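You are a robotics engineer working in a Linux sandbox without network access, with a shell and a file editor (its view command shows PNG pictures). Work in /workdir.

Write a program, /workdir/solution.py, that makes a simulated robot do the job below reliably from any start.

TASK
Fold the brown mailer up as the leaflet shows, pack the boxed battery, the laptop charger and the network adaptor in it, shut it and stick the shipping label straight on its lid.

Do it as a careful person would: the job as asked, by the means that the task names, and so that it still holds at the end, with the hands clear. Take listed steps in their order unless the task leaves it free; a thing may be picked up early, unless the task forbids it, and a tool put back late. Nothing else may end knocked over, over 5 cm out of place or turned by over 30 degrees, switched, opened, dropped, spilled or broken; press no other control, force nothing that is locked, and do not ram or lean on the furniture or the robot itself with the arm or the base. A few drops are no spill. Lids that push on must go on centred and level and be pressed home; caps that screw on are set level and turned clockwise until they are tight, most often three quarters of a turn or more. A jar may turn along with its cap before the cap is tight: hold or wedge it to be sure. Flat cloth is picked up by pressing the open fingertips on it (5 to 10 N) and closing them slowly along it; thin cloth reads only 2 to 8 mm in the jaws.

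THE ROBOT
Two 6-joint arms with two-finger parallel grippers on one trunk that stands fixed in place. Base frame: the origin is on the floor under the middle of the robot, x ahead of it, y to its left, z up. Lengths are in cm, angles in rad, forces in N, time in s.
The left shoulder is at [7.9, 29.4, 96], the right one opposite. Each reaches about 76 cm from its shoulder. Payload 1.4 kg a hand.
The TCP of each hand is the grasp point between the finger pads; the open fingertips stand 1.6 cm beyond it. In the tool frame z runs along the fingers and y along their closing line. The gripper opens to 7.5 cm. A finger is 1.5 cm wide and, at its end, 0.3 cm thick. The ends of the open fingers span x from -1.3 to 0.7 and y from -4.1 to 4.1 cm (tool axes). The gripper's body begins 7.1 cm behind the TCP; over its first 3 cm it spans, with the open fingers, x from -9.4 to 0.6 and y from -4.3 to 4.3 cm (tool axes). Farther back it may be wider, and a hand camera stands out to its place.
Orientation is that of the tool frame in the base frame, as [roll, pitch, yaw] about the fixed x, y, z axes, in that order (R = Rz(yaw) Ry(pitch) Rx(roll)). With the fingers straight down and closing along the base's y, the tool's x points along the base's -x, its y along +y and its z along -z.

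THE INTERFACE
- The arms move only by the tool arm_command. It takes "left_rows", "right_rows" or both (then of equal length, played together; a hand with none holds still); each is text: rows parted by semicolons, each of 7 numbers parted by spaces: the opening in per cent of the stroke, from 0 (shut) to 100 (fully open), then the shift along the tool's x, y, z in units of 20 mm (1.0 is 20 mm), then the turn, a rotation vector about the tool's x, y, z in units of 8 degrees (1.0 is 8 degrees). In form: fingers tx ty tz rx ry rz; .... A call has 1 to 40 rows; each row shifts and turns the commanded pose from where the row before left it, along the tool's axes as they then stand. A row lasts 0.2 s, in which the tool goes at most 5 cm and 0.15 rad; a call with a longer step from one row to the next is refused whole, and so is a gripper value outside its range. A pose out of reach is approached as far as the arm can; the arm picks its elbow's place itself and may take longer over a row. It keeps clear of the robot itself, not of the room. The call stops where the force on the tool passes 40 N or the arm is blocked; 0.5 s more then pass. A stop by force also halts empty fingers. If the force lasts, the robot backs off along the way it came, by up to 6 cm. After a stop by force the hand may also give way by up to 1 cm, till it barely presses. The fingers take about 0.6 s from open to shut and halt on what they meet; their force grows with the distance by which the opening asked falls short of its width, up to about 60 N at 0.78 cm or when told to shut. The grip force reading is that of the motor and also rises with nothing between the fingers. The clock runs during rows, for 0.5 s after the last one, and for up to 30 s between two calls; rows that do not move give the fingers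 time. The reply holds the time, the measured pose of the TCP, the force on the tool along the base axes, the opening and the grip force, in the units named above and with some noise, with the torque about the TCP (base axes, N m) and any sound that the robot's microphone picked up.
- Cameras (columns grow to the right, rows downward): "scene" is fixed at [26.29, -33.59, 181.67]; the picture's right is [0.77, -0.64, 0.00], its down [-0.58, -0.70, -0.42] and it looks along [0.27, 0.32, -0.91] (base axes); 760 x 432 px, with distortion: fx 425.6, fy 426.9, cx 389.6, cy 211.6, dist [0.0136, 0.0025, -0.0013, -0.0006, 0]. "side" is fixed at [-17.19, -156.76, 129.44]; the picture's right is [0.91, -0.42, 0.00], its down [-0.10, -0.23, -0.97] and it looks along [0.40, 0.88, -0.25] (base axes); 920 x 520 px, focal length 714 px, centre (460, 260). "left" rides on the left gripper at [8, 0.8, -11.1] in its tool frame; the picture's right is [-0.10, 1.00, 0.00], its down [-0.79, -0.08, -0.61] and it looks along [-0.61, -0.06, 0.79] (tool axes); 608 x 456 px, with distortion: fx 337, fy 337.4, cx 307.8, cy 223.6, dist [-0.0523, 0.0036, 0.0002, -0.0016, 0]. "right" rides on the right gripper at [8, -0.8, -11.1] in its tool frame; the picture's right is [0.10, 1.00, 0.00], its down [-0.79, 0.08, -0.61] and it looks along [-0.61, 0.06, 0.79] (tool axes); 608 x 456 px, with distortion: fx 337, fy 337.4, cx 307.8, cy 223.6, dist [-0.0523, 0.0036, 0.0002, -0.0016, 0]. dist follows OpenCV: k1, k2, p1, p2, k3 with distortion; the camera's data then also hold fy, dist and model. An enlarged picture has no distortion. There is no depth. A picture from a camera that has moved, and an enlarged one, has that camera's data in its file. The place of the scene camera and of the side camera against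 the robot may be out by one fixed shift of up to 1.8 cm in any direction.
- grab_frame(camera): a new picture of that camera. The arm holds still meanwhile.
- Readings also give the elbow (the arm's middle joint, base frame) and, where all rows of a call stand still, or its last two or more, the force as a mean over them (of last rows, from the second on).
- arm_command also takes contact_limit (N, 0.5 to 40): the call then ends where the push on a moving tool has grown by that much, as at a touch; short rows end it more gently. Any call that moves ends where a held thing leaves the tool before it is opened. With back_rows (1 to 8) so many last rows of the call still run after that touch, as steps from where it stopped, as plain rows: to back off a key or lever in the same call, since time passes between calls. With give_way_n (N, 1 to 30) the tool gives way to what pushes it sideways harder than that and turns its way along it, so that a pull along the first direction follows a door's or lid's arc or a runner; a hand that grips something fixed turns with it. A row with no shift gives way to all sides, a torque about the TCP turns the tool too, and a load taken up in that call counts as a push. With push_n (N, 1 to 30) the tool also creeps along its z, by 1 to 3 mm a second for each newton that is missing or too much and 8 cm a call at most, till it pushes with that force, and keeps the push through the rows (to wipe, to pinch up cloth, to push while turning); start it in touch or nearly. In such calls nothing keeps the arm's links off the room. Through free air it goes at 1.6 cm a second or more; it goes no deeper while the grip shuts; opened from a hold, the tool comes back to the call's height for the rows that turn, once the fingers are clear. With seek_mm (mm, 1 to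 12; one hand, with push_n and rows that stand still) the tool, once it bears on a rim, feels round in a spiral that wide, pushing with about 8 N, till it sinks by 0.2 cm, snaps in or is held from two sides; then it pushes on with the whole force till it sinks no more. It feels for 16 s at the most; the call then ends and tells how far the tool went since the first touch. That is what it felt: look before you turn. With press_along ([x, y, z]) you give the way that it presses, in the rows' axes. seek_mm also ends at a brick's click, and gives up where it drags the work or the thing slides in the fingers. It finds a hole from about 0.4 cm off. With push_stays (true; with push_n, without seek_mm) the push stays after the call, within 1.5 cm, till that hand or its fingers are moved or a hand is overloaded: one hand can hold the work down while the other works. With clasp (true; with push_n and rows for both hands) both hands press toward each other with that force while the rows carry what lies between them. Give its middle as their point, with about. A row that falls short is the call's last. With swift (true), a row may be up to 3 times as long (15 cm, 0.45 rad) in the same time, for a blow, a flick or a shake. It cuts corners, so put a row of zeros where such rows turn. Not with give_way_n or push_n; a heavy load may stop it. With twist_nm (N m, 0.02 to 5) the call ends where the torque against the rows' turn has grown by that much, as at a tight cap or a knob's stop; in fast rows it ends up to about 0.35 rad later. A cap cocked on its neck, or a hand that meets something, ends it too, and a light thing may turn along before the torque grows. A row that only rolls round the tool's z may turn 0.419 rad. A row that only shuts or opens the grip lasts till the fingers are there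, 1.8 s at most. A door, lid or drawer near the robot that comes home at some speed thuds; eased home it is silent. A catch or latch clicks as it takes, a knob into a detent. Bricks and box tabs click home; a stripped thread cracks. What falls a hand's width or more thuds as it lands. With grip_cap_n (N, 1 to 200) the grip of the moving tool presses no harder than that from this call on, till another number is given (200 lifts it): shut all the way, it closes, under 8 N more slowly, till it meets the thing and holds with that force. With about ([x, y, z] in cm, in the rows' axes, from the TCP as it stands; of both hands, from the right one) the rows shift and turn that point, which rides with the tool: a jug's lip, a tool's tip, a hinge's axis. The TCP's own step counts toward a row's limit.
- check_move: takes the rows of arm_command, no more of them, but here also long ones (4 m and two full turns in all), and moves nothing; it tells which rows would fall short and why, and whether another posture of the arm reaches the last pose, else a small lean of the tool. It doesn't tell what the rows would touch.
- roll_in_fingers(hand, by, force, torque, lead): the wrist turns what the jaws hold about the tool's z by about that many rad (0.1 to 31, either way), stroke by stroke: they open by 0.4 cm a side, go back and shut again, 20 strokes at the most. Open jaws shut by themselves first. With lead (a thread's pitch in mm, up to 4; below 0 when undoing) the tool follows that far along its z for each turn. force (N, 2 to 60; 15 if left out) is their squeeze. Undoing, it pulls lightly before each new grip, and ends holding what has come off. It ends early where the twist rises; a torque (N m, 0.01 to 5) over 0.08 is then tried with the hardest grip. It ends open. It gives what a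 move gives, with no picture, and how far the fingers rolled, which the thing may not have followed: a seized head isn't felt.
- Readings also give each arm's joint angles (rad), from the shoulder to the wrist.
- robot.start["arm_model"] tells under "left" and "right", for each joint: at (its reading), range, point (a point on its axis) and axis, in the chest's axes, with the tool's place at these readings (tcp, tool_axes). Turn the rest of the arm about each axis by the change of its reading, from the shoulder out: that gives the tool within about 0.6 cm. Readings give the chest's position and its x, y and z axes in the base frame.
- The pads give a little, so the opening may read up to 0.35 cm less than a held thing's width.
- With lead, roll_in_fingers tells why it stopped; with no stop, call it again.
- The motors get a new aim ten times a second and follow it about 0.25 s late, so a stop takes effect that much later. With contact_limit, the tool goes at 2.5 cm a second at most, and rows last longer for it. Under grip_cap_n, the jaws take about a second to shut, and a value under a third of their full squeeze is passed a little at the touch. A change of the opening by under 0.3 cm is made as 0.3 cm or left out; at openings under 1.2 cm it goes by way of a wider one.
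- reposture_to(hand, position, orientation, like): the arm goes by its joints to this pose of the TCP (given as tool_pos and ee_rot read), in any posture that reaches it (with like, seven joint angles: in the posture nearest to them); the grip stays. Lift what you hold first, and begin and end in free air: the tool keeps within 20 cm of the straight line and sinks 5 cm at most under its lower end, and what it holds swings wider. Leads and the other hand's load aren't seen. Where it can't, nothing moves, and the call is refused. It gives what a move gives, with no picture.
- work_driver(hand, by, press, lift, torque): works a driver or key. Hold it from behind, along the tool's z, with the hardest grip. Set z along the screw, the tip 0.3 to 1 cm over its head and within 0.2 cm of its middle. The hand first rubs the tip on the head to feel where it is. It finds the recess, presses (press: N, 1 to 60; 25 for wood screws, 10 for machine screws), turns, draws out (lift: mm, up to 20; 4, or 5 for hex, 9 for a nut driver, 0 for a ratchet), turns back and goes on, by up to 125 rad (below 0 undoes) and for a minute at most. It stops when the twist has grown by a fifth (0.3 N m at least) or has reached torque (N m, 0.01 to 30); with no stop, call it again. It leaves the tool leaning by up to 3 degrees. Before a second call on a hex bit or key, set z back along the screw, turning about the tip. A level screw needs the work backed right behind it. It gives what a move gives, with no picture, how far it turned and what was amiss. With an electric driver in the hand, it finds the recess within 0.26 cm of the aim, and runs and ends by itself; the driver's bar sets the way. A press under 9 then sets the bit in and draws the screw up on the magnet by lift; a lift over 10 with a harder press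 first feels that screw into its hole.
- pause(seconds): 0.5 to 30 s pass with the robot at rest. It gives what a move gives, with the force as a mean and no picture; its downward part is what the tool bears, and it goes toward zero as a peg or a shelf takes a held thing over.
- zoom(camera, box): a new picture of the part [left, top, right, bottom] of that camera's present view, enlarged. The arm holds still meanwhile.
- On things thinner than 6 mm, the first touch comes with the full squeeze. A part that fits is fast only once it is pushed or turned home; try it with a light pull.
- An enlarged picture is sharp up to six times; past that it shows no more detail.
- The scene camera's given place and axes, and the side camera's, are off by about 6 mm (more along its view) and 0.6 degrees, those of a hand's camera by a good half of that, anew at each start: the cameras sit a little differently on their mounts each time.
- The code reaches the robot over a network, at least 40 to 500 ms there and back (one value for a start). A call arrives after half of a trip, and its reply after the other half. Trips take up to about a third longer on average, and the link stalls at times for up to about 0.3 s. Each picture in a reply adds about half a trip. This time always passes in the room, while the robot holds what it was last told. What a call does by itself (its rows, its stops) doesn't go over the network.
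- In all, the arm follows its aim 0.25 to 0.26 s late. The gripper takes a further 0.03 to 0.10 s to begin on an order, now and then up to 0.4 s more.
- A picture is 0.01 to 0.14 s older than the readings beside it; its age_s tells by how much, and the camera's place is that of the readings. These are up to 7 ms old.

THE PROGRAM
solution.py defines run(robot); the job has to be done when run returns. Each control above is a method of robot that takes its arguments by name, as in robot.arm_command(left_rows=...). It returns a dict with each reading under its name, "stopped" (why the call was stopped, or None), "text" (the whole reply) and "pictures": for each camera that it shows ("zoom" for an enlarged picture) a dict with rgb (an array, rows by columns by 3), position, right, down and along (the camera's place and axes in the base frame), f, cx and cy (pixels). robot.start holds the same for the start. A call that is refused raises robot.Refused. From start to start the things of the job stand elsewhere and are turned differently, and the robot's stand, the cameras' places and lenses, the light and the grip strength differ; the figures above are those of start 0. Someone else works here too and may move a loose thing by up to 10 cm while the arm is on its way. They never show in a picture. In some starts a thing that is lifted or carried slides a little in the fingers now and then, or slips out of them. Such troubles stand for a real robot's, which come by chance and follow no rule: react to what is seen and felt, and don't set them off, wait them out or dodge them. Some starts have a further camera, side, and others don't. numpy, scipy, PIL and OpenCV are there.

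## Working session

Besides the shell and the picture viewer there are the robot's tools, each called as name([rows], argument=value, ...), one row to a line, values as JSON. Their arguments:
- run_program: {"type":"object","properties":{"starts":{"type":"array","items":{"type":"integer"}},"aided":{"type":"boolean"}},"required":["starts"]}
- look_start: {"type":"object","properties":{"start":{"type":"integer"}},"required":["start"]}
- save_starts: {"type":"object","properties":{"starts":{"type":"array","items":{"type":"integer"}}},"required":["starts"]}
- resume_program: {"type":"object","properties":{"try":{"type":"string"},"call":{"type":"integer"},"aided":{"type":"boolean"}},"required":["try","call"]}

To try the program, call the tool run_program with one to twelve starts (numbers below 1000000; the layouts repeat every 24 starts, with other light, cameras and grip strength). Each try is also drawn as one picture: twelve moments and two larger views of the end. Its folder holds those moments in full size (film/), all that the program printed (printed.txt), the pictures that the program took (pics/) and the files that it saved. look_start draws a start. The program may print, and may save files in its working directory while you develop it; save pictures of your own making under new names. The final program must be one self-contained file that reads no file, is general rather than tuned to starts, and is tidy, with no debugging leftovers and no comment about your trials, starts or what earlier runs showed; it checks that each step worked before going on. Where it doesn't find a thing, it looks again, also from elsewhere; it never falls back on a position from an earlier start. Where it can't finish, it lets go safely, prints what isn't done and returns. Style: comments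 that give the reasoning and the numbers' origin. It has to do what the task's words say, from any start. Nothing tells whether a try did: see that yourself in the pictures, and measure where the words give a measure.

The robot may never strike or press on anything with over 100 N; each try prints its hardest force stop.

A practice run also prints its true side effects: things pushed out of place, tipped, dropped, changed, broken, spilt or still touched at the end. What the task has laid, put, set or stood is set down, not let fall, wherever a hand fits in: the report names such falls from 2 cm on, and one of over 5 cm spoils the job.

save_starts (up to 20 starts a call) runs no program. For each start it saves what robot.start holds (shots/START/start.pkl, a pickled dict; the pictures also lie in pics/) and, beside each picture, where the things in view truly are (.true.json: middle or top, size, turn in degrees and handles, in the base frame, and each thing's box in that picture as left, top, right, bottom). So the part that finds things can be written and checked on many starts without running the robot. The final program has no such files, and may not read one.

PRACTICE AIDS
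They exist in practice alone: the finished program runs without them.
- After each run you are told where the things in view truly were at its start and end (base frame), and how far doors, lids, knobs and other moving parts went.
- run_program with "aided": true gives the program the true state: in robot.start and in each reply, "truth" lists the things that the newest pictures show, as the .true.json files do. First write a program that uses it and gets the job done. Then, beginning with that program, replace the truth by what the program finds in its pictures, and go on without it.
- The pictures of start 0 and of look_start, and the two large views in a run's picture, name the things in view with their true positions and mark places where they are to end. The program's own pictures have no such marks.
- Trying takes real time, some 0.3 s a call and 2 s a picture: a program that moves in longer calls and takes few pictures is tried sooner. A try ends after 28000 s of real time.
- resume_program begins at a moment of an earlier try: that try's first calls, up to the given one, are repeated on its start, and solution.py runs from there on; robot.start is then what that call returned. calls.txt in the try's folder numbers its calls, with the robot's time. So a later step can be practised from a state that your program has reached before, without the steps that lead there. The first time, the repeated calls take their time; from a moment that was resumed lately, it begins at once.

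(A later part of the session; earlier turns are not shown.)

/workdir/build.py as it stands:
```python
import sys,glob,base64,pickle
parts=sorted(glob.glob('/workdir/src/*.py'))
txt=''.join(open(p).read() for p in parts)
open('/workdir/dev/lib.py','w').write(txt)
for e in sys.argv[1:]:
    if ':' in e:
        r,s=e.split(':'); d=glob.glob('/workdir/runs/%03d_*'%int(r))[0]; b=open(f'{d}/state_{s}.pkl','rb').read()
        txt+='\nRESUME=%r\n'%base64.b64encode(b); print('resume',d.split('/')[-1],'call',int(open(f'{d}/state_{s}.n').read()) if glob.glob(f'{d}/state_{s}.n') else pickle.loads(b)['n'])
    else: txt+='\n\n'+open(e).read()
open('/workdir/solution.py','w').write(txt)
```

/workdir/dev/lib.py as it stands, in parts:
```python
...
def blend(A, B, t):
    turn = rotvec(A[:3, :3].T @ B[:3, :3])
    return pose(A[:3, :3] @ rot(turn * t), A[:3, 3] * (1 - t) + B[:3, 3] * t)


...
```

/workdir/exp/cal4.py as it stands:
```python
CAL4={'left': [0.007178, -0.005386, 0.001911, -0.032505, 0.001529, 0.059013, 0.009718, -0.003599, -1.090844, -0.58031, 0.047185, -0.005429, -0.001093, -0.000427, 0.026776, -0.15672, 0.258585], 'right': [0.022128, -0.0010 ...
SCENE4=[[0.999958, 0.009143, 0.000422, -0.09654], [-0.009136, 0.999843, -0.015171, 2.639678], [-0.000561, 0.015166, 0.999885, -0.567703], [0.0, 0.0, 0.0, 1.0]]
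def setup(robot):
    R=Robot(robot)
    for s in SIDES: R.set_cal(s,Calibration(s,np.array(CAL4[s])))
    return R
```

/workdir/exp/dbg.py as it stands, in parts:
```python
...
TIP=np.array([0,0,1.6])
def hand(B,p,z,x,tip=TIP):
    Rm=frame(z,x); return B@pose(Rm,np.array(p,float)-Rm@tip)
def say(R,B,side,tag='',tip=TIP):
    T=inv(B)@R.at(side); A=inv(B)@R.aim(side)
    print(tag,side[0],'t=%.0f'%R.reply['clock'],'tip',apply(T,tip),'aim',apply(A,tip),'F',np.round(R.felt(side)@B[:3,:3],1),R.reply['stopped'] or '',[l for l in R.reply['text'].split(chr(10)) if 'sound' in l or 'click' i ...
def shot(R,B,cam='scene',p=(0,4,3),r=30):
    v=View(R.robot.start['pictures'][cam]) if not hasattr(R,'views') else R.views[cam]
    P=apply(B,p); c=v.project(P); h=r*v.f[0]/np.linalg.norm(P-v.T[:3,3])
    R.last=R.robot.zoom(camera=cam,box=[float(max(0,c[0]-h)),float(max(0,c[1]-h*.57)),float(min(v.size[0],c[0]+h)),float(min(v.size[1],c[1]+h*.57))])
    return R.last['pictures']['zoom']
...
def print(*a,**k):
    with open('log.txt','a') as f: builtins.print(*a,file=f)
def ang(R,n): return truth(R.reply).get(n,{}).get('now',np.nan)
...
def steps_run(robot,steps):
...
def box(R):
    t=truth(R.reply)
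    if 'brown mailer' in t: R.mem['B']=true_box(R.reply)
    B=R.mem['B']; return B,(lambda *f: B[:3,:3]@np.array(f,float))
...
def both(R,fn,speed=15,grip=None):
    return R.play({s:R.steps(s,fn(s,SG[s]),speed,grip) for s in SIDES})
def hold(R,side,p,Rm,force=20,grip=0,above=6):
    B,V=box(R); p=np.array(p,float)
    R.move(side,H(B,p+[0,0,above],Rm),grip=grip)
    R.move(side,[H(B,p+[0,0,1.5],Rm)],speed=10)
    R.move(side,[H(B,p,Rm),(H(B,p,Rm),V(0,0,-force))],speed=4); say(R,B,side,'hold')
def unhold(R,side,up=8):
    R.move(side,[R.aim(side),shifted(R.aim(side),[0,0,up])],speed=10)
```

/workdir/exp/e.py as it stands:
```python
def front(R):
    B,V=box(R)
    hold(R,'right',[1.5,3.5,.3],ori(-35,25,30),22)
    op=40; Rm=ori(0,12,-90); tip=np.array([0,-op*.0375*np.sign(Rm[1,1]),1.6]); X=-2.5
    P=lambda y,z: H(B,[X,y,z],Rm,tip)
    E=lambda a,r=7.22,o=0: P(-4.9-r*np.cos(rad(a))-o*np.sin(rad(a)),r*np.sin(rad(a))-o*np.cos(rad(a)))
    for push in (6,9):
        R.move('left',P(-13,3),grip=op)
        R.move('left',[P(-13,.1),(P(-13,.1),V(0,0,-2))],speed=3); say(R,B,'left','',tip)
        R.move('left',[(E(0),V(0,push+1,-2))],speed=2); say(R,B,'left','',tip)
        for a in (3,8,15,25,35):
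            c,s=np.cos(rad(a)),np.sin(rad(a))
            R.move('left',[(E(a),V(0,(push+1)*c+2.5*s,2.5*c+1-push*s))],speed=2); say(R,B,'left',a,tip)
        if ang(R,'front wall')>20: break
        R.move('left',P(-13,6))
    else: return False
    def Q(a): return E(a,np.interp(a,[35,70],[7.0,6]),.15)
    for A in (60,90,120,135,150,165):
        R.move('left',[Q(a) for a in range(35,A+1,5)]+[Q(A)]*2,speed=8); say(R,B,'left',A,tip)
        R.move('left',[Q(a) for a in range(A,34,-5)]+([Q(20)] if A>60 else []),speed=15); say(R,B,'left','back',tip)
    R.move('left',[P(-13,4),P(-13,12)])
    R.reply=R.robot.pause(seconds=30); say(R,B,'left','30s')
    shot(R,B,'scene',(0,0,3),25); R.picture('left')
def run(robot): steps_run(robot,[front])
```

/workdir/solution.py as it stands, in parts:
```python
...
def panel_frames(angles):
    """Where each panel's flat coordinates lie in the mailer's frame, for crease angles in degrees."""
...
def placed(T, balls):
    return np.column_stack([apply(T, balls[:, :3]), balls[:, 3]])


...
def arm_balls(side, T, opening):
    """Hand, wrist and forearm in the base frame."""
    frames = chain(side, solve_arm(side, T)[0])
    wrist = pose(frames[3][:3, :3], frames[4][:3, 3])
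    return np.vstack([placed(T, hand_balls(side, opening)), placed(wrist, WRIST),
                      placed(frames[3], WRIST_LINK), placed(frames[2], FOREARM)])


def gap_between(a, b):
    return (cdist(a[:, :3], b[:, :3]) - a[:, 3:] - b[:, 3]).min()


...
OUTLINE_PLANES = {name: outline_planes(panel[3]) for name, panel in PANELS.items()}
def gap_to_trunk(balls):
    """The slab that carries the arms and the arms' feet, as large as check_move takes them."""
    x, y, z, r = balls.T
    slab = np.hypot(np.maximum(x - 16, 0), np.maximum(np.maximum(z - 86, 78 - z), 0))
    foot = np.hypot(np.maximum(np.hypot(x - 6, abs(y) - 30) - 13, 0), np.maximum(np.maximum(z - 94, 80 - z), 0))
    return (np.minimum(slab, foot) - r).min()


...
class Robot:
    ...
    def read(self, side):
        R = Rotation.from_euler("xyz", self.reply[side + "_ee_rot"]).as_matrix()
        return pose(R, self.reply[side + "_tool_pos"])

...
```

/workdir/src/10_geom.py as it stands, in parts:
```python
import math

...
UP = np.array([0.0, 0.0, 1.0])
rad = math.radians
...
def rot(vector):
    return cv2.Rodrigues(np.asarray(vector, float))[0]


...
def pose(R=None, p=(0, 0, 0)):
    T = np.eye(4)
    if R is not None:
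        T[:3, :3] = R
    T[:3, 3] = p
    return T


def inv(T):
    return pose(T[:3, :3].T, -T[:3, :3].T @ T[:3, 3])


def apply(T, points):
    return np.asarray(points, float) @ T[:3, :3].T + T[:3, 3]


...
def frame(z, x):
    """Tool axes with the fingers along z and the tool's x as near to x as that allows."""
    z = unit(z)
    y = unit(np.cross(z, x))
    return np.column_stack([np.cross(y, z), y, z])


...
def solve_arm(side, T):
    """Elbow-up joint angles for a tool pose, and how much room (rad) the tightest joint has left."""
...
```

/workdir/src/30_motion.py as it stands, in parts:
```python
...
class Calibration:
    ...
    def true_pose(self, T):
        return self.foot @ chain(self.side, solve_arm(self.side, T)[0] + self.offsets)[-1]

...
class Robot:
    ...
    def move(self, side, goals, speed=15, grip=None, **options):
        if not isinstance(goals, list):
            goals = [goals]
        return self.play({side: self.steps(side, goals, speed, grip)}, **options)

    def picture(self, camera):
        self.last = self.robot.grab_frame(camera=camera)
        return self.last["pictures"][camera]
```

```bash
cd /workdir; cat > src/35_plan.py <<'E'


# ---------------------------------------------------------------------------
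# Choosing how to hold a hand
# ---------------------------------------------------------------------------
def ori(tx, ty, az):
    """Tool axes in the mailer's frame: the fingers point down, swung tx degrees toward +X and ty toward +Y;
    the camera stands toward the front (az = 0), the right (90) or the left (-90)."""
    return rot([rad(ty), -rad(tx), 0]) @ frame(-UP, [math.sin(rad(az)), -math.cos(rad(az)), 0])


def H(B, p, Rm, tip=TIP):
    return B @ pose(Rm, np.array(p, float) - Rm @ tip)


def margins(side, B, T, opening, frames=None, other=None, tip=TIP, skip=(), zone=2.0):
    room = solve_arm(side, T)[1]
    if room < 0:
        return dict(room=room * 20 - 1)
    balls = arm_balls(side, T, opening)
    m = dict(room=room * 20, trunk=gap_to_trunk(balls))
    d = np.minimum(*(np.linalg.norm(balls[:, :3] - apply(T, tip * (1, s, 1)), axis=1) for s in (1, -1)))
    near = placed(inv(B), balls[d > zone])
    w = np.minimum(d[d > zone] / 8, 1)
    m["table"] = ((near[:, 2] - near[:, 3]) / w).min()
    for fr in frames or ():
        for n in fr:
            if n not in skip:
                P = apply(inv(fr[n]), near[:, :3])
                N, o = OUTLINE_PLANES[n]
                g = np.hypot(np.maximum((P[:, :2] @ N.T - o).max(1), 0), np.maximum(abs(P[:, 2]) - .15, 0))
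                m[n] = min(m.get(n, 99), ((g - near[:, 3]) / w).min())
    if other is not None:
        m["other"] = gap_between(balls, other) - 1
    return m


def swept(side, poses, opening):
    balls = np.vstack([arm_balls(side, T, opening) for T in poses])
    return balls[np.unique(np.round(balls / (1.5, 1.5, 1.5, 0.7)), axis=0, return_index=True)[1]]


def choose(side, B, path, opening, tx=range(-60, 61, 15), ty=range(-30, 76, 15), az=range(-180, 180, 30),
           other=None, tip=TIP, skip=(), cap=2.5, ok=None, top=1, zone=2.0):
    """path: (point, [angles, ...]) pairs."""
    path = [(p, [panel_frames(a) for a in states]) for p, states in path]
    order = [0, len(path) - 1] + list(range(1, len(path) - 1)) if len(path) > 1 else [0]
    found, floor = [], -3
    for option in itertools.product(tx, ty, az):
        Rm = ori(*option)
        if ok and not ok(Rm):
            continue
        worst, total = (99, ""), 0
        for i in order:
            m = margins(side, B, H(B, path[i][0], Rm, tip), opening, path[i][1], other, tip, skip, zone)
            k = min(m, key=m.get)
            worst = min(worst, (m[k], "%s@%d" % (k, i)))
            total += sum(min(v - cap - 3, 0) for v in m.values()) / len(path)
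            if worst[0] < floor:
                break
        else:
            found.append((min(worst[0], cap) + 0.01 * total, worst, option))
            floor = max(floor, min(worst[0], cap) - (0.3 if top == 1 else 1.5))
    found.sort(reverse=True)
    print("   choose", side, [(f[2], round(float(f[1][0]), 1), f[1][1]) for f in found[:top]])
    return ori(*found[0][2])
E
sed -i 's/^import math/import itertools\nimport math/' src/10_geom.py
python3 - <<'E'
s=open('/workdir/exp/dbg.py').read()
import re
s=re.sub(r"def ori\(.*\n","",s); s=re.sub(r"def H\(.*\n","",s)
open('/workdir/exp/dbg.py','w').write(s)
E
cat > dev/dry.py <<'E'
# dry run of solution.py on a perfect fake robot: usage dry.py [start] [cx cy yaw]
import sys,os,pickle,json,copy,time
import numpy as np
os.makedirs('/tmp/dry',exist_ok=True); os.chdir('/tmp/dry')
if os.path.exists('log.txt'): os.remove('log.txt')
sys.path.insert(0,'/workdir'); import solution as S
from scipy.spatial.transform import Rotation
class Fake:
    class Refused(Exception): pass
    def __init__(s,k):
        s.start=pickle.load(open(f'/workdir/shots/{k}/start.pkl','rb')); s.pics=s.start['pictures']
        s.r={k:v for k,v in s.start.items() if k!='pictures'}; s.r['stopped']=None; s.r['text']=''; s.r['truth']=[]
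        if not getattr(S,'RESUME',None): s.r['truth']=[t for t in json.load(open(f'/workdir/shots/{k}/pics/000_scene.true.json'))['things'] if t['name']=='brown mailer']
        s.start=dict(s.r,pictures=s.pics); s.T={a:S.pose(Rotation.from_euler('xyz',s.r[a+'_ee_rot']).as_matrix(),s.r[a+'_tool_pos']) for a in S.SIDES}
        if getattr(S,'RESUME',None): s.T=dict(pickle.loads(S.base64.b64decode(S.RESUME))['state'][0])
    def arm_command(s,**k):
        for a in S.SIDES:
            rows=k.get(a+'_rows')
            if rows:
                for r in rows.split(';'):
                    v=np.array(r.split(),float)
                    assert np.linalg.norm(v[1:4])*2<=5 and np.linalg.norm(v[4:])*S.rad(8)<=.15,v
                    s.T[a]=s.T[a]@S.pose(S.rot(v[4:]*S.rad(8)),v[1:4]*2)
                n=rows.count(';')+1; s.r[a+'_gripper_width']=v[0]*.075
            s.r[a+'_tool_pos']=list(s.T[a][:3,3]); s.r[a+'_ee_rot']=list(Rotation.from_matrix(s.T[a][:3,:3]).as_euler('xyz'))
        s.r['clock']+=n*.2+.6; return dict(s.r)
    def pause(s,seconds): return dict(s.r)
    def grab_frame(s,camera): return dict(s.r,pictures={camera:s.pics[camera]})
    def zoom(s,camera,box): return dict(s.r,pictures={'zoom':s.pics[camera]})
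S.say=lambda *a,**k:None
t=time.time(); f=Fake(int(sys.argv[1]) if len(sys.argv)>1 else 4)
try: S.run(f)
finally: print(open('log.txt').read() if os.path.exists('log.txt') else '', 'sim %.0f cpu %.0f'%(f.r['clock'],time.time()-t))
E
python3 - <<'E'
s=open('/workdir/exp/e.py').read()
s=s.replace("    hold(R,'right',[1.5,3.5,.3],ori(-35,25,30),22)\n","")
s=s.replace("    for push in (6,9):","""    sw=swept('left',[E(a) for a in (0,30,60)],op); p=[2.5,3.3,.3]
    hold(R,'right',p,choose('right',B,[(p,[{}])],0,other=sw,top=3),22)
    for push in (6,9):""").replace("if ang(R,'front wall')>20: break","if not ang(R,'front wall')<20: break")
s=s.replace("    for A in (60,90","""    sw=swept('left',[Q(a) for a in range(30,170,20)],op); p=[19,-1,.3]
    unhold(R,'right'); hold(R,'right',p,choose('right',B,[(p,[{'front':a} for a in (60,90,120,165)])],100,tx=[0],other=sw,top=3,tip=np.array([0,3.75,1.6]),az=[0]),15,100)
    for A in (60,90""")
open('/workdir/exp/e.py','w').write(s)
E
python3 build.py exp/dbg.py exp/cal4.py exp/e.py; python3 dev/dry.py
```

```text
== front
   choose right [((-45, 15, 0), 2.3, 'other@0'), ((-45, 0, 0), 2.3, 'back@0'), ((-45, 0, 30), 2.1, 'other@0')]
   choose right [((0, 15, 0), 2.8, 'right front ear@0'), ((0, 30, 0), 2.7, 'right front ear@0'), ((0, 0, 0), 3.5, 'right front ear@0')]
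 sim 85 cpu 1
```

```bash
cd /workdir; cat > exp/e.py <<'E'
def front(R):
    B,V=box(R)
    op=40; Rm=ori(0,12,-90); tip=np.array([0,-op*.0375*np.sign(Rm[1,1]),1.6]); X=-2.5
    P=lambda y,z: H(B,[X,y,z],Rm,tip)
    E=lambda a,r=7.22,o=0: P(-4.9-r*np.cos(rad(a))-o*np.sin(rad(a)),r*np.sin(rad(a))-o*np.cos(rad(a)))
    sw=swept('left',[E(a) for a in (0,30,60)],op); p=[2.5,3.3,.3]
    hold(R,'right',p,choose('right',B,[(p,[{}])],0,other=sw,top=3),22)
    for push in (6,9):
        R.move('left',P(-13,3),grip=op)
        R.move('left',[P(-13,.1),(P(-13,.1),V(0,0,-2))],speed=3); say(R,B,'left','',tip)
        R.move('left',[(E(0),V(0,push+1,-2))],speed=2); say(R,B,'left','',tip)
        for a in (3,8,15,25,35):
            c,s=np.cos(rad(a)),np.sin(rad(a))
            R.move('left',[(E(a),V(0,(push+1)*c+2.5*s,2.5*c+1-push*s))],speed=2); say(R,B,'left',a,tip)
        if not ang(R,'front wall')<20: break
        R.move('left',P(-13,6))
    else: return False
    def Q(a): return E(a,np.interp(a,[35,70],[7.0,6]),.15)
    for A in (60,90,120,135,150,165):
        R.move('left',[Q(a) for a in range(35,A+1,5)]+[Q(A)]*2,speed=8); say(R,B,'left',A,tip)
        R.move('left',[Q(a) for a in range(A,34,-5)]+([Q(20)] if A>60 else []),speed=15); say(R,B,'left','back',tip)
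        if A==60:
            sw=swept('left',[Q(a) for a in range(30,170,20)],op); p=[19,-1,.3]
            unhold(R,'right'); hold(R,'right',p,ori(0,15,0),15,100)
    R.move('left',[P(-13,4),P(-13,12)])
    R.reply=R.robot.pause(seconds=30); say(R,B,'left','30s')
    shot(R,B,'scene',(0,0,3),25); R.picture('left')
def run(robot): steps_run(robot,[front])
E
python3 build.py exp/dbg.py exp/cal4.py exp/e.py; python3 dev/dry.py
```

```text
== front
   choose right [((-45, 15, 0), 2.3, 'other@0'), ((-45, 0, 0), 2.3, 'back@0'), ((-45, 0, 30), 2.1, 'other@0')]
 sim 85 cpu 1
```

run_program(starts=[4], aided=true)

```text
start 4: the program ran to its end; ended at 35 s after 21 calls; force stops 0; side effects: sp box is still touched; picture: runs/022_start4/film.png
truly, at the start (base frame, cm): brown mailer middle [45.3, 2.2, 74.1], turned -81.0 degrees; boxed battery middle [56.8, 41.1, 74.8], turned -91.0 degrees; brown mailer inside top [45.7, 2.2, 74.3], turned -81.0 degrees; laptop charger middle [33.1, 35.3, 75.1], turned 85.0 degrees; network adaptor middle [58.2, -16.3, 74.8], turned 33.0 degrees; shipping label middle [58.4, -30.0, 81.5], turned -102.0 degrees; brown mailer left front ear middle [35.1, 12.9, 74.1], turned to -0.0 degrees (shut 90.0, open 0.0); brown mailer left inner wall middle [42.0, 23.8, 74.1], turned to 0.0 degrees (shut 90.0, open 0.0); brown mailer left wall top middle [42.6, 19.9, 74.1], turned to 0.0 degrees (shut 90.0, open 0.0); brown mailer left outer wall middle [43.2, 16.0, 74.1], turned to -0.0 degrees (shut 90.0, open 0.0); brown mailer left back ear middle [51.7, 15.4, 74.1], turned to 0.0 degrees (shut 90.0, open 0.0); brown mailer front wall middle [36.8, 0.9, 74.1], turned to -0.0 degrees (shut 90.0, open 0.0);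 brown mailer left lid wing middle [60.1, 16.4, 74.1], turned to 0.0 degrees (shut 90.0, open 0.0); brown mailer back wall middle [53.7, 3.4, 74.1], turned to -0.0 degrees (shut 90.0, open 0.0); brown mailer right inner wall middle [48.5, -19.5, 74.1], turned to 0.0 degrees (shut 90.0, open 0.0); brown mailer right front ear middle [38.8, -11.1, 74.1], turned to -0.0 degrees (shut 90.0, open 0.0)
truly, at the end (base frame, cm): brown mailer middle [45.7, 2.2, 74.1], turned -83.0 degrees; boxed battery middle [56.8, 41.1, 74.8], turned -91.0 degrees; brown mailer inside top [46.1, 2.3, 74.3], turned -83.0 degrees; laptop charger middle [33.1, 35.3, 75.1], turned 85.0 degrees; network adaptor middle [58.2, -16.3, 74.8], turned 33.0 degrees; shipping label middle [58.4, -30.0, 81.5], turned -102.0 degrees; brown mailer back wall middle [54.2, 3.3, 74.2], turned to 0.0 degrees (shut 90.0, open 0.0); brown mailer front wall middle [37.2, 1.2, 74.3], turned to 1.6 degrees (shut 90.0, open 0.0); brown mailer right back ear middle [55.5, -8.8, 74.2], turned to 0.1 degrees (shut 90.0, open 0.0); brown mailer right outer wall middle [47.4, -11.7, 74.2], turned to 0.0 degrees (shut 90.0, open 0.0); brown mailer left front ear middle [35.9, 13.2, 74.2], turned to -0.0 degrees (shut 90.0, open 0.0); brown mailer right front ear middle [38.9, -10.9, 74.2], turned to 0.0 degrees (shut 90.0, open 0.0); brown mailer right wall top middle [47.9, -15.6, 74.2], turned to -0.0 degrees (shut 90.0, open 0.0); brown mailer lid middle [62.5, 4.3, 74.2], turned to -0.0 degrees (shut 90.0, open 0.0); brown mailer right lid wing middle [63.9, -7.5, 74.2], turned to 0.0 degrees (shut 90.0, open 0.0); brown mailer left back ear middle [52.5, 15.3, 74.2], turned to 0.1 degrees (shut 90.0, open 0.0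)
truly, parts that move: brown mailer left front ear turns from 90 (shut) to 0 (open) degrees: -0 at the start, -0 to -0 on the way, -0 at the end; brown mailer left inner wall turns from 90 (shut) to 0 (open) degrees: 0 at the start, 0 to 0 on the way, 0 at the end; brown mailer left wall top turns from 90 (shut) to 0 (open) degrees: 0 at the start, 0 to 0 on the way, 0 at the end; brown mailer left outer wall turns from 90 (shut) to 0 (open) degrees: -0 at the start, -0 to 0.1 on the way, 0.1 at the end; brown mailer left back ear turns from 90 (shut) to 0 (open) degrees: 0 at the start, 0 to 0.1 on the way, 0.1 at the end; brown mailer front wall turns from 90 (shut) to 0 (open) degrees: -0 at the start, -0 to 15.7 on the way, 1.6 at the end; brown mailer left lid wing turns from 90 (shut) to 0 (open) degrees: 0 at the start, 0 to 0 on the way, 0 at the end; brown mailer back wall turns from 90 (shut) to 0 (open) degrees: -0 at the start, -0 to 0.1 on the way, 0 at the end
```

```bash
cd /workdir; cat $(dev/last)/log.txt
```

```text
== front
   choose right [((-45, 15, 0), 2.3, 'other@0'), ((-45, 0, 0), 2.3, 'back@0'), ((-45, 0, 30), 2.1, 'other@0')]
hold r t=9 tip [ 2.98  3.07 -0.21] aim [2.5 3.3 0.3] F [ -0.9   0.1 -21.6]   | [45.3, 2.2, 74.1] -81.0 0 | 
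 l t=14 tip [ -2.29 -13.03   0.09] aim [ -2.5 -13.    0.1] F [-0.2  0.2 -2. ]   | [45.3, 2.2, 74.1] -81.0 0 | 
 l t=15 tip [ -2.26 -11.92   0.11] aim [ -2.5  -12.12   0.  ] F [ 0.   6.6 -2.4]   | [45.3, 2.2, 74.1] -81.0 0 | 
3 l t=16 tip [ -2.22 -11.87   0.43] aim [ -2.5  -12.11   0.38] F [-0.1  6.5  3.1]   | [45.3, 2.2, 74.1] -81.0 0 | fw=2
8 l t=17 tip [ -2.21 -11.85   0.84] aim [ -2.5  -12.05   1.  ] F [-0.1  6.5  3.5]   | [45.3, 2.2, 74.1] -81.0 0 | fw=5
15 l t=18 tip [ -2.22 -11.77   1.47] aim [ -2.5  -11.87   1.87] F [-0.2  6.4  3.9]   | [45.3, 2.2, 74.1] -81.0 0 | fw=10
25 l t=20 tip [ -2.22 -11.58   2.18] aim [ -2.5  -11.44   3.05] F [-0.3  6.4  4.6]   | [45.3, 2.2, 74.2] -81.0 0 | fw=16
35 l t=21 tip [-1.56 -7.18  4.87] aim [ -2.5  -10.81   4.14] F [-0.4  0.6  1.3]   | [45.3, 2.2, 74.1] -81.0 0 | fw=1
 l t=25 tip [ -2.64 -13.12   0.09] aim [ -2.5 -13.    0.1] F [ 0.1  0.  -2. ]   | [45.3, 2.2, 74.1] -81.0 0 | fw=1
 l t=27 tip [ -2.44 -11.8    0.11] aim [ -2.5  -12.12   0.  ] F [ 0.1  9.4 -2.2]   | [45.3, 2.2, 74.1] -81.0 0 | 
3 l t=28 tip [ -2.4  -11.75   0.53] aim [ -2.5  -12.11   0.38] F [0.1 9.5 2.6]   | [45.3, 2.2, 74.1] -81.0 0 | fw=3
8 l t=29 tip [ -2.42 -11.73   1.02] aim [ -2.5  -12.05   1.  ] F [0.  9.4 2.5]   | [45.3, 2.2, 74.1] -81.0 0 | fw=7
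15 l t=30 tip [ -2.42 -11.65   1.48] aim [ -2.5  -11.87   1.87] F [-0.   9.1  3.2]   | [45.3, 2.2, 74.1] -82.0 0 | fw=11
25 l t=32 tip [-1.59 -6.35  4.49] aim [ -2.5  -11.44   3.05] F [0.  1.3 0.5]   | [45.7, 2.2, 74.1] -83.0 0 | fw=2
35 l t=33 tip [-1.41 -5.66  5.09] aim [ -2.5  -10.81   4.14] F [-0.3 -0.2  1.1]   | [45.7, 2.2, 74.1] -83.0 0 | fw=2
```

```bash
cd /workdir; cat > exp/e.py <<'E'
def pull(R):
    B,V=box(R); G=pose(rot(UP*rad(-90)),[40.0,-1,74])
    P=lambda B,k,y,z: hand(B,[k*17,y,z],[0,.25,-1],[k,-.3,0])
    both(R,lambda s,k:[P(B,k,6.5,5)],grip=0)
    both(R,lambda s,k:[P(B,k,6.5,.3),(P(B,k,6.5,.1),V(0,0,-2))],4)
    both(R,lambda s,k:[(P(blend(B,G,t),k,5.3,.1),V(0,-2.2,-2)) for t in (0,.25,.5,.75,1)],4)
    both(R,lambda s,k:[P(G,k,6.5,.5),P(G,k,6.5,8)],8); say(R,G,'right')
def crack(R):
    B,V=box(R)
    op=40; Rm=ori(0,12,-90); tip=np.array([0,-op*.0375*np.sign(Rm[1,1]),1.6]); X=-2.5
    P=lambda y,z: H(B,[X,y,z],Rm,tip)
    E=lambda a,r=17.02: P(4.9-r*np.cos(rad(a)),r*np.sin(rad(a))+.1)
    R.move('left',P(-13,8),grip=op)
    sw=swept('left',[E(a) for a in (0,20,40)],op); p=[1,7,.3]
    hold(R,'right',p,choose('right',B,[(p,[{}])],0,other=sw,top=3),18)
    push=5
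    R.move('left',P(-13,2))
    R.move('left',[P(-13,.1)],speed=3); say(R,B,'left','',tip)
    R.move('left',[(E(0),V(0,push+1,0))],speed=2); say(R,B,'left','',tip)
    for a in (2,5,10,15,20,25,30,40):
        c,s=np.cos(rad(a)),np.sin(rad(a))
        R.move('left',[(E(a),V(0,(push+1)*c+2*s,2*c+1-push*s))],speed=3); say(R,B,'left',a,tip)
    R.move('left',[E(40),E(20,19),P(-15,3)],speed=5); say(R,B,'left','off',tip)
    unhold(R,'right'); say(R,B,'left','free',tip)
    shot(R,B,'side',(0,0,3),25)
def run(robot): steps_run(robot,[pull,crack])
E
python3 build.py exp/dbg.py exp/cal4.py exp/e.py; python3 dev/dry.py
```

```text
== pull
== crack
   choose right [((-45, 15, 0), 1.8, 'other@0'), ((-45, 30, 0), 1.4, 'front@0'), ((-45, 15, -30), 1.3, 'back@0')]
 sim 40 cpu 1
```

run_program(starts=[4], aided=true)

```text
start 4: the program ran to its end; ended at 41 s after 22 calls; force stops 0; side effects: none; picture: runs/023_start4/film.png
truly, at the start (base frame, cm): brown mailer middle [45.3, 2.2, 74.1], turned -81.0 degrees; boxed battery middle [56.8, 41.1, 74.8], turned -91.0 degrees; brown mailer inside top [45.7, 2.2, 74.3], turned -81.0 degrees; laptop charger middle [33.1, 35.3, 75.1], turned 85.0 degrees; network adaptor middle [58.2, -16.3, 74.8], turned 33.0 degrees; shipping label middle [58.4, -30.0, 81.5], turned -102.0 degrees; brown mailer left front ear middle [35.1, 12.9, 74.1], turned to -0.0 degrees (shut 90.0, open 0.0); brown mailer left inner wall middle [42.0, 23.8, 74.1], turned to 0.0 degrees (shut 90.0, open 0.0); brown mailer left wall top middle [42.6, 19.9, 74.1], turned to 0.0 degrees (shut 90.0, open 0.0); brown mailer left outer wall middle [43.2, 16.0, 74.1], turned to -0.0 degrees (shut 90.0, open 0.0); brown mailer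 left back ear middle [51.7, 15.4, 74.1], turned to 0.0 degrees (shut 90.0, open 0.0); brown mailer front wall middle [36.8, 0.9, 74.1], turned to -0.0 degrees (shut 90.0, open 0.0); brown mailer left lid wing middle [60.1, 16.4, 74.1], turned to 0.0 degrees (shut 90.0, open 0.0); brown mailer back wall middle [53.7, 3.4, 74.1], turned to -0.0 degrees (shut 90.0, open 0.0); brown mailer right inner wall middle [48.5, -19.5, 74.1], turned to 0.0 degrees (shut 90.0, open 0.0); brown mailer right front ear middle [38.8, -11.1, 74.1], turned to -0.0 degrees (shut 90.0, open 0.0)
truly, at the end (base frame, cm): brown mailer middle [40.2, 1.1, 74.2], turned -90.0 degrees; boxed battery middle [56.8, 41.1, 74.8], turned -91.0 degrees; brown mailer inside top [40.6, 1.1, 74.3], turned -90.0 degrees; laptop charger middle [33.1, 35.3, 75.1], turned 85.0 degrees; network adaptor middle [58.1, -16.5, 74.8], turned 31.0 degrees; shipping label middle [58.4, -30.0, 81.5], turned -102.0 degrees; brown mailer front wall middle [31.6, 1.0, 74.2], turned to -0.2 degrees (shut 90.0, open 0.0); brown mailer back wall middle [48.7, 1.1, 74.2], turned to 0.1 degrees (shut 90.0, open 0.0); brown mailer left front ear middle [31.7, 13.2, 74.2], turned to 0.0 degrees (shut 90.0, open 0.0); brown mailer right back ear middle [48.6, -11.0, 74.2], turned to 0.0 degrees (shut 90.0, open 0.0); brown mailer lid middle [57.1, 1.2, 74.2], turned to 0.0 degrees (shut 90.0, open 0.0); brown mailer right front ear middle [31.9, -11.1, 74.2], turned to 0.0 degrees (shut 90.0, open 0.0); brown mailer right outer wall middle [40.3, -12.9, 74.2], turned to 0.0 degrees (shut 90.0, open 0.0); brown mailer right lid wing middle [57.1, -10.7, 74.2], turned to 0.1 degrees (shut 90.0, open 0.0); brown mailer left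 back ear middle [48.5, 13.3, 74.2], turned to 0.0 degrees (shut 90.0, open 0.0); brown mailer left outer wall middle [40.1, 15.1, 74.2], turned to 0.0 degrees (shut 90.0, open 0.0)
truly, parts that move: brown mailer left front ear turns from 90 (shut) to 0 (open) degrees: -0 at the start, -0 to -0 on the way, 0 at the end; brown mailer left inner wall turns from 90 (shut) to 0 (open) degrees: 0 at the start, 0 to 0 on the way, 0 at the end; brown mailer left wall top turns from 90 (shut) to 0 (open) degrees: 0 at the start, 0 to 0.1 on the way, 0.1 at the end; brown mailer left outer wall turns from 90 (shut) to 0 (open) degrees: -0 at the start, -0 to -0 on the way, 0 at the end; brown mailer left back ear turns from 90 (shut) to 0 (open) degrees: 0 at the start, 0 to 0 on the way, 0 at the end; brown mailer front wall turns from 90 (shut) to 0 (open) degrees: -0 at the start, -0.2 to -0 on the way, -0.2 at the end; brown mailer left lid wing turns from 90 (shut) to 0 (open) degrees: 0 at the start, 0 to 0 on the way, 0 at the end; brown mailer back wall turns from 90 (shut) to 0 (open) degrees: -0 at the start, -0 to 0.1 on the way, 0.1 at the end
```

```bash
cd /workdir; cat $(dev/last)/log.txt
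```

```text
== pull
 r t=11 tip [17.    6.41  7.52] aim [17.   6.5  8. ] F [-0.  -0.6  2.1]   | [40.2, 1.1, 74.2] -90.0 0 | 
== crack
   choose right [((-30, 0, 0), 2.6, 'other@0'), ((-45, 0, 30), 3.3, 'back@0'), ((-45, -15, 30), 2.7, 'back@0')]
hold r t=21 tip [ 1.44  7.   -0.06] aim [1.  7.  0.3] F [ -0.4  -0.2 -17.5]   | [40.2, 1.1, 74.2] -90.0 0 | 
 l t=24 tip [ -2.33 -13.     0.37] aim [ -2.5 -13.    0.1] F [-0.2  0.7 -1.8]   | [40.2, 1.1, 74.2] -90.0 0 | 
 l t=25 tip [-1.54 -8.79  1.2 ] aim [ -2.5  -12.12   0.1 ] F [ 0.1  0.7 -0.5]   | [40.2, 1.1, 74.2] -90.0 0 | 
2 l t=26 tip [-1.31 -8.26  2.1 ] aim [ -2.5  -12.11   0.69] F [ 0.  -0.1  1.4]   | [40.2, 1.1, 74.2] -90.0 0 | 
5 l t=27 tip [-1.29 -8.2   2.9 ] aim [ -2.5  -12.06   1.58] F [-0.  -0.3  1.7]   | [40.2, 1.1, 74.2] -90.0 0 | 
10 l t=28 tip [-1.36 -8.07  4.2 ] aim [ -2.5  -11.86   3.06] F [-0.1 -0.5  2.2]   | [40.2, 1.1, 74.2] -90.0 0 | 
15 l t=29 tip [-1.42 -7.89  5.57] aim [ -2.5  -11.54   4.51] F [-0.1 -0.3  1.9]   | [40.2, 1.1, 74.2] -90.0 0 | 
20 l t=31 tip [-1.46 -7.38  6.98] aim [ -2.5  -11.09   5.92] F [-0.  -0.4  1.5]   | [40.2, 1.1, 74.2] -90.0 0 | 
25 l t=32 tip [-1.58 -6.8   8.26] aim [ -2.5  -10.53   7.29] F [ 0.2 -0.6  1.4]   | [40.2, 1.1, 74.2] -90.0 0 | 
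30 l t=33 tip [-1.66 -6.21  9.51] aim [-2.5  -9.84  8.61] F [ 0.1 -0.5  1.2]   | [40.2, 1.1, 74.2] -90.0 0 | 
!! short ['left hand out of reach, approached as far as the arm can: row 3 (row 3: the arm would meet the other arm; short by 0.5 cm and 0.0 rad)']
40 l t=34 tip [-1.74 -5.86 10.17] aim [-2.5  -8.14 11.04] F [-0.7 -2.5  6.3]   | [40.2, 1.1, 74.2] -90.0 0 | 
off l t=38 tip [ -2.28 -15.89   1.62] aim [ -2.5 -15.    3. ] F [-0.6 -1.4  8.2]   | [40.2, 1.1, 74.2] -90.0 0 | 
free l t=41 tip [ -2.29 -15.88   1.6 ] aim [ -2.5 -15.    3. ] F [-0.6 -1.4  8.4]   | [40.2, 1.1, 74.2] -90.0 0 | 
```

```bash
cd /workdir; python3 - <<'E'
s=open('exp/e.py').read()
s=s.replace("R.move('left',[P(-13,.1)],speed=3)","R.move('left',[P(-13,.1),(P(-13,.1),V(0,0,-1.5))],speed=3)").replace("V(0,push+1,0))","V(0,push+1,-1.5))")
s=s.replace("p=[1,7,.3]","p=[2.5,8,.3]").replace("(2,5,10,15,20,25,30,40)","(2,5,10,15,20,25,30,35)").replace("[E(40),E(20,19)","[E(35),E(20,19)")
open('exp/e.py','w').write(s)
E
python3 build.py exp/dbg.py exp/cal4.py exp/e.py 23:pull; python3 dev/dry.py
```

```text
resume 023_start4 call 4
== crack
   choose right [((-45, 15, 0), 2.8, 'right back ear@0'), ((-45, 15, 30), 1.7, 'other@0'), ((-30, 15, -60), 1.5, 'back@0')]
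 sim 28 cpu 1
```

resume_program(try="023_start4", call=4, aided=true)

```text
start 4: the program ran to its end; ended at 41 s after 18 calls; force stops 0; side effects: none; picture: runs/024_start4/film.png
truly, at the start (base frame, cm): brown mailer middle [45.3, 2.2, 74.1], turned -81.0 degrees; boxed battery middle [56.8, 41.1, 74.8], turned -91.0 degrees; brown mailer inside top [45.7, 2.2, 74.3], turned -81.0 degrees; laptop charger middle [33.1, 35.3, 75.1], turned 85.0 degrees; network adaptor middle [58.2, -16.3, 74.8], turned 33.0 degrees; shipping label middle [58.4, -30.0, 81.5], turned -102.0 degrees; brown mailer left front ear middle [35.1, 12.9, 74.1], turned to -0.0 degrees (shut 90.0, open 0.0); brown mailer left inner wall middle [42.0, 23.8, 74.1], turned to 0.0 degrees (shut 90.0, open 0.0); brown mailer left wall top middle [42.6, 19.9, 74.1], turned to 0.0 degrees (shut 90.0, open 0.0); brown mailer left outer wall middle [43.2, 16.0, 74.1], turned to -0.0 degrees (shut 90.0, open 0.0); brown mailer left back ear middle [51.7, 15.4, 74.1], turned to 0.0 degrees (shut 90.0, open 0.0); brown mailer front wall middle [36.8, 0.9, 74.1], turned to -0.0 degrees (shut 90.0, open 0.0); brown mailer left lid wing middle [60.1, 16.4, 74.1], turned to 0.0 degrees (shut 90.0, open 0.0); brown mailer back wall middle [53.7, 3.4, 74.1], turned to -0.0 degrees (shut 90.0, open 0.0); brown mailer right inner wall middle [48.5, -19.5, 74.1], turned to 0.0 degrees (shut 90.0, open 0.0); brown mailer right front ear middle [38.8, -11.1, 74.1], turned to -0.0 degrees (shut 90.0, open 0.0)
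truly, at the end (base frame, cm): brown mailer middle [40.2, 1.1, 74.7], turned -90.0 degrees; boxed battery middle [56.8, 41.1, 74.8], turned -91.0 degrees; brown mailer inside top [40.6, 1.1, 74.8], turned -90.0 degrees; laptop charger middle [33.1, 35.3, 75.1], turned 85.0 degrees; network adaptor middle [58.1, -16.5, 74.8], turned 31.0 degrees; shipping label middle [58.4, -30.0, 81.5], turned -102.0 degrees; brown mailer front wall middle [31.7, 1.0, 75.5], turned to 0.1 degrees (shut 90.0, open 0.0); brown mailer back wall middle [48.7, 1.1, 74.2], turned to 5.8 degrees (shut 90.0, open 0.0); brown mailer left front ear middle [31.8, 13.2, 75.5], turned to 0.0 degrees (shut 90.0, open 0.0); brown mailer right back ear middle [48.6, -11.0, 74.2], turned to 0.0 degrees (shut 90.0, open 0.0); brown mailer lid middle [57.1, 1.2, 74.2], turned to 0.2 degrees (shut 90.0, open 0.0); brown mailer right lid wing middle [57.0, -10.7, 74.2], turned to 0.1 degrees (shut 90.0, open 0.0); brown mailer right outer wall middle [40.3, -12.9, 74.7], turned to 0.9 degrees (shut 90.0, open 0.0); brown mailer right front ear middle [31.9, -11.1, 75.5], turned to 0.0 degrees (shut 90.0, open 0.0); brown mailer left back ear middle [48.5, 13.3, 74.2], turned to 0.0 degrees (shut 90.0, open 0.0); brown mailer right wall top middle [40.3, -16.9, 74.8], turned to -0.0 degrees (shut 90.0, open 0.0)
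truly, parts that move: brown mailer left front ear turns from 90 (shut) to 0 (open) degrees: -0 at the start, -0 to -0 on the way, 0 at the end; brown mailer left inner wall turns from 90 (shut) to 0 (open) degrees: 0 at the start, 0 to 0 on the way, 0 at the end; brown mailer left wall top turns from 90 (shut) to 0 (open) degrees: 0 at the start, 0 to 0.1 on the way, 0.1 at the end; brown mailer left outer wall turns from 90 (shut) to 0 (open) degrees: -0 at the start, -0 to 0.7 on the way, 0.7 at the end; brown mailer left back ear turns from 90 (shut) to 0 (open) degrees: 0 at the start, 0 to 0 on the way, 0 at the end; brown mailer front wall turns from 90 (shut) to 0 (open) degrees: -0 at the start, -0 to 8.1 on the way, 0.1 at the end; brown mailer left lid wing turns from 90 (shut) to 0 (open) degrees: 0 at the start, 0 to 0 on the way, 0 at the end; brown mailer back wall turns from 90 (shut) to 0 (open) degrees: -0 at the start, -0 to 28.8 on the way, 5.8 at the end
```

```bash
cd /workdir; cat $(dev/last)/log.txt; dev/last
```

```text
== crack
   choose right [((-30, 0, 30), 2.6, 'other@0'), ((-30, 0, 0), 3.4, 'back@0'), ((-15, 0, -60), 2.9, 'other@0')]
hold r t=20 tip [2.88 8.07 0.13] aim [2.5 8.  0.3] F [ -0.6  -0.1 -17.9]   | [40.2, 1.1, 74.2] -90.0 0 | 
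 l t=23 tip [ -2.46 -13.22  -0.05] aim [ -2.5 -13.    0.1] F [-0.2  0.2 -0.8]   | [40.2, 1.1, 74.2] -90.0 0 | 
 l t=24 tip [ -2.15 -12.02   0.07] aim [ -2.5  -12.12   0.1 ] F [-0.3  5.5 -1.1]   | [40.2, 1.1, 74.2] -90.0 0 | 
2 l t=25 tip [ -2.11 -11.98   0.85] aim [ -2.5  -12.11   0.69] F [-0.4  6.1  2.1]   | [40.2, 1.1, 74.3] -90.0 2 | bw=2 fw=1
5 l t=26 tip [ -2.13 -11.97   1.59] aim [ -2.5  -12.06   1.58] F [-0.4  6.   2.6]   | [40.2, 1.1, 74.5] -90.0 4 | bw=4 fw=2 low=1 row=1
10 l t=28 tip [ -2.13 -11.74   3.06] aim [ -2.5  -11.86   3.06] F [-0.4  5.9  2.3]   | [40.2, 1.1, 74.9] -90.0 8 | bw=8 fw=4 row=2
15 l t=29 tip [ -2.15 -11.46   4.38] aim [ -2.5  -11.54   4.51] F [-0.4  5.8  2.5]   | [40.3, 1.1, 75.2] -90.0 12 | bw=12 fw=6 row=2
20 l t=30 tip [ -2.17 -10.95   5.89] aim [ -2.5  -11.09   5.92] F [-0.2  6.   1.4]   | [40.4, 1.1, 75.6] -90.0 17 | bw=17 fw=8 row=2
25 l t=31 tip [ -2.2  -10.44   7.12] aim [ -2.5  -10.53   7.29] F [-0.1  5.8  1.5]   | [40.5, 1.1, 75.9] -90.0 21 | bw=21 fw=8 row=2
30 l t=32 tip [-2.22 -9.64  8.7 ] aim [-2.5  -9.84  8.61] F [-0.2  5.9 -0.1]   | [40.8, 1.1, 76.4] -90.0 27 | bw=27 fw=8 row=2
!! short ['left hand out of reach, approached as far as the arm can: row 3 (row 3: the arm would meet the other arm; short by 0.4 cm and 0.0 rad)']
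35 l t=34 tip [-2.23 -9.32  9.19] aim [-2.5  -9.04  9.86] F [-0.4  5.   2.8]   | [40.8, 1.1, 76.5] -90.0 29 | bw=29 fw=8 row=2
off l t=37 tip [ -2.27 -15.26   2.66] aim [ -2.5 -15.    3. ] F [-0.4 -0.1  1.9]   | [40.2, 1.1, 74.6] -90.0 5 | bw=5 row=1
free l t=40 tip [ -2.34 -15.31   2.56] aim [ -2.5 -15.    3. ] F [-0.4 -0.3  2.6]   | [40.2, 1.1, 74.7] -90.0 6 | bw=6 row=1
/workdir/runs/024_start4
```

```bash
cd /workdir; python3 - <<'E'
s=open('exp/e.py').read()
s=s.replace("def run(robot): steps_run(robot,[pull,crack])",'''def resync(R,side):
    T=R.read(side); R.reply=R.robot.reposture_to(hand=side,position=[float(v) for v in T[:3,3]],orientation=[float(v) for v in Rotation.from_matrix(T[:3,:3]).as_euler('xyz')])
    print('resync',(inv(T)@R.read(side))[:3,3],R.reply['text'][:100])
    R.cmd[side]=T; R.goal[side]=R.cal[side].true_pose(T); R.push[side]=np.zeros(3)
def front(R):
    B,V=box(R); resync(R,'left')
    pt=lambda a: [-3.5,-4.9-6.2*np.cos(rad(a))-.45*np.sin(rad(a)),max(.15,.15+6.2*np.sin(rad(a))-.45*np.cos(rad(a)))]
    Rm=choose('left',B,[(pt(0),[])]+[(pt(a),[{'front':a}]) for a in (70,90,130,165)],0,tx=[0,15,30],ty=[30],az=[-90],top=3)
    Q=lambda a:H(B,pt(a),Rm)
    R.move('left',[H(B,[-3.5,-13.5,3],Rm),H(B,[-3.5,-13.5,.15],Rm)],grip=0,speed=8)
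    R.move('left',[Q(0)],speed=4); say(R,B,'left')
    sw=swept('left',[Q(a) for a in (0,30,60,90)],0); p=[5,2.5,.3]
    hold(R,'right',p,choose('right',B,[(p,[{'front':a} for a in (0,50,90)])],0,other=sw,top=3),15)
    say(R,B,'left')
    for A in (45,70,90,120,135,150,165):
        R.move('left',[Q(a) for a in range(0,A+1,5)]+[Q(A)]*2,speed=8); say(R,B,'left',A)
        R.move('left',[Q(a) for a in range(A,-1,-5)],speed=15); say(R,B,'left','back')
        if A==90:
            unhold(R,'right',14); hold(R,'right',[19,-1,.3],ori(0,15,0),15,100,14)
    R.move('left',[H(B,[-3.5,-13.5,12],Rm)])
    R.reply=R.robot.pause(seconds=30); say(R,B,'left','30s')
    shot(R,B,'scene',(0,0,3),25); R.picture('left')
def run(robot): steps_run(robot,[pull,crack,front])''')
open('exp/e.py','w').write(s)
s=open('dev/dry.py').read()
s=s.replace("    def pause(","    def reposture_to(s,hand,position,orientation,**k):\n        s.T[hand]=S.pose(Rotation.from_euler('xyz',orientation).as_matrix(),position); s.r[hand+'_tool_pos']=position; s.r[hand+'_ee_rot']=orientation; return dict(s.r)\n    def pause(")
s=s.replace("s.T=dict(pickle.loads(S.base64.b64decode(S.RESUME))['state'][0])","""
            s.T=dict(pickle.loads(S.base64.b64decode(S.RESUME))['state'][0])
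            for a in S.SIDES: s.r[a+'_tool_pos']=list(s.T[a][:3,3]); s.r[a+'_ee_rot']=list(Rotation.from_matrix(s.T[a][:3,:3]).as_euler('xyz'))
            s.start=dict(s.r,pictures=s.pics)""")
open('dev/dry.py','w').write(s)
E
python3 build.py exp/dbg.py exp/cal4.py exp/e.py 24:crack; python3 dev/dry.py; tail -3 runs/024_start4/calls.txt
```

```text
resume 024_start4 call 22
== front
resync [0. 0. 0.] 
   choose left [((15, 30, -90), 2.3, 'trunk@0'), ((30, 30, -90), 1.9, 'trunk@0'), ((0, 30, -90), 1.4, 'front@1')]
!! trunk left 0.4
!! trunk left 1.0
   choose right [((-15, -15, 90), 5.4, 'bottom@0'), ((-15, -15, 60), 4.4, 'bottom@0'), ((-15, 0, 60), 4.1, 'front@0')]
!! tight right -0.05 [ 0.55  1.03  0.62  1.58 -0.36 -1.03]
 sim 97 cpu 1
20 37.2 s arm_command
21 40.3 s arm_command
22 40.4 s zoom
```

resume_program(try="024_start4", call=22, aided=true)

```text
start 4: the program ran to its end; ended at 172 s after 28 calls; force stops 0; side effects: sp box right side is still touched; sp box right inner is still touched; picture: runs/025_start4/film.png
truly, at the start (base frame, cm): brown mailer middle [45.3, 2.2, 74.1], turned -81.0 degrees; boxed battery middle [56.8, 41.1, 74.8], turned -91.0 degrees; brown mailer inside top [45.7, 2.2, 74.3], turned -81.0 degrees; laptop charger middle [33.1, 35.3, 75.1], turned 85.0 degrees; network adaptor middle [58.2, -16.3, 74.8], turned 33.0 degrees; shipping label middle [58.4, -30.0, 81.5], turned -102.0 degrees; brown mailer left front ear middle [35.1, 12.9, 74.1], turned to -0.0 degrees (shut 90.0, open 0.0); brown mailer left inner wall middle [42.0, 23.8, 74.1], turned to 0.0 degrees (shut 90.0, open 0.0); brown mailer left wall top middle [42.6, 19.9, 74.1], turned to 0.0 degrees (shut 90.0, open 0.0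); brown mailer left outer wall middle [43.2, 16.0, 74.1], turned to -0.0 degrees (shut 90.0, open 0.0); brown mailer left back ear middle [51.7, 15.4, 74.1], turned to 0.0 degrees (shut 90.0, open 0.0); brown mailer front wall middle [36.8, 0.9, 74.1], turned to -0.0 degrees (shut 90.0, open 0.0); brown mailer left lid wing middle [60.1, 16.4, 74.1], turned to 0.0 degrees (shut 90.0, open 0.0); brown mailer back wall middle [53.7, 3.4, 74.1], turned to -0.0 degrees (shut 90.0, open 0.0); brown mailer right inner wall middle [48.5, -19.5, 74.1], turned to 0.0 degrees (shut 90.0, open 0.0); brown mailer right front ear middle [38.8, -11.1, 74.1], turned to -0.0 degrees (shut 90.0, open 0.0)
truly, at the end (base frame, cm): brown mailer middle [40.8, 1.0, 74.2], turned -90.0 degrees; boxed battery middle [56.8, 41.1, 74.8], turned -91.0 degrees; brown mailer inside top [41.2, 1.0, 74.3], turned -90.0 degrees; laptop charger middle [33.1, 35.3, 75.1], turned 85.0 degrees; network adaptor middle [58.2, -16.6, 74.8], turned 30.0 degrees; shipping label middle [58.4, -30.0, 81.5], turned -102.0 degrees; brown mailer right wall top middle [41.0, -17.0, 74.1], turned to -0.0 degrees (shut 90.0, open 0.0); brown mailer right inner wall middle [41.0, -20.8, 74.1], turned to 0.0 degrees (shut 90.0, open 0.0); brown mailer right outer wall middle [40.9, -13.0, 74.1], turned to -0.0 degrees (shut 90.0, open 0.0); brown mailer right front ear middle [32.5, -11.2, 74.2], turned to 0.0 degrees (shut 90.0, open 0.0); brown mailer right back ear middle [49.3, -11.1, 74.5], turned to 0.0 degrees (shut 90.0, open 0.0); brown mailer front wall middle [32.3, 1.0, 74.1], turned to 0.0 degrees (shut 90.0, open 0.0); brown mailer left front ear middle [32.4, 13.1, 74.2], turned to 0.0 degrees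 (shut 90.0, open 0.0); brown mailer right lid wing middle [57.7, -10.7, 75.4], turned to 0.1 degrees (shut 90.0, open 0.0); brown mailer back wall middle [49.4, 1.1, 74.6], turned to 6.3 degrees (shut 90.0, open 0.0); brown mailer left outer wall middle [40.8, 15.0, 74.2], turned to 0.3 degrees (shut 90.0, open 0.0)
truly, parts that move: brown mailer left front ear turns from 90 (shut) to 0 (open) degrees: -0 at the start, -0 to -0 on the way, 0 at the end; brown mailer left inner wall turns from 90 (shut) to 0 (open) degrees: 0 at the start, 0 to 0 on the way, 0 at the end; brown mailer left wall top turns from 90 (shut) to 0 (open) degrees: 0 at the start, 0 to 0.1 on the way, 0.1 at the end; brown mailer left outer wall turns from 90 (shut) to 0 (open) degrees: -0 at the start, -0 to 0.9 on the way, 0.3 at the end; brown mailer left back ear turns from 90 (shut) to 0 (open) degrees: 0 at the start, 0 to 0 on the way, 0 at the end; brown mailer front wall turns from 90 (shut) to 0 (open) degrees: -0 at the start, -0 to 8.1 on the way, 0 at the end; brown mailer left lid wing turns from 90 (shut) to 0 (open) degrees: 0 at the start, 0 to 0 on the way, 0 at the end; brown mailer back wall turns from 90 (shut) to 0 (open) degrees: -0 at the start, -0 to 28.8 on the way, 6.3 at the end
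```

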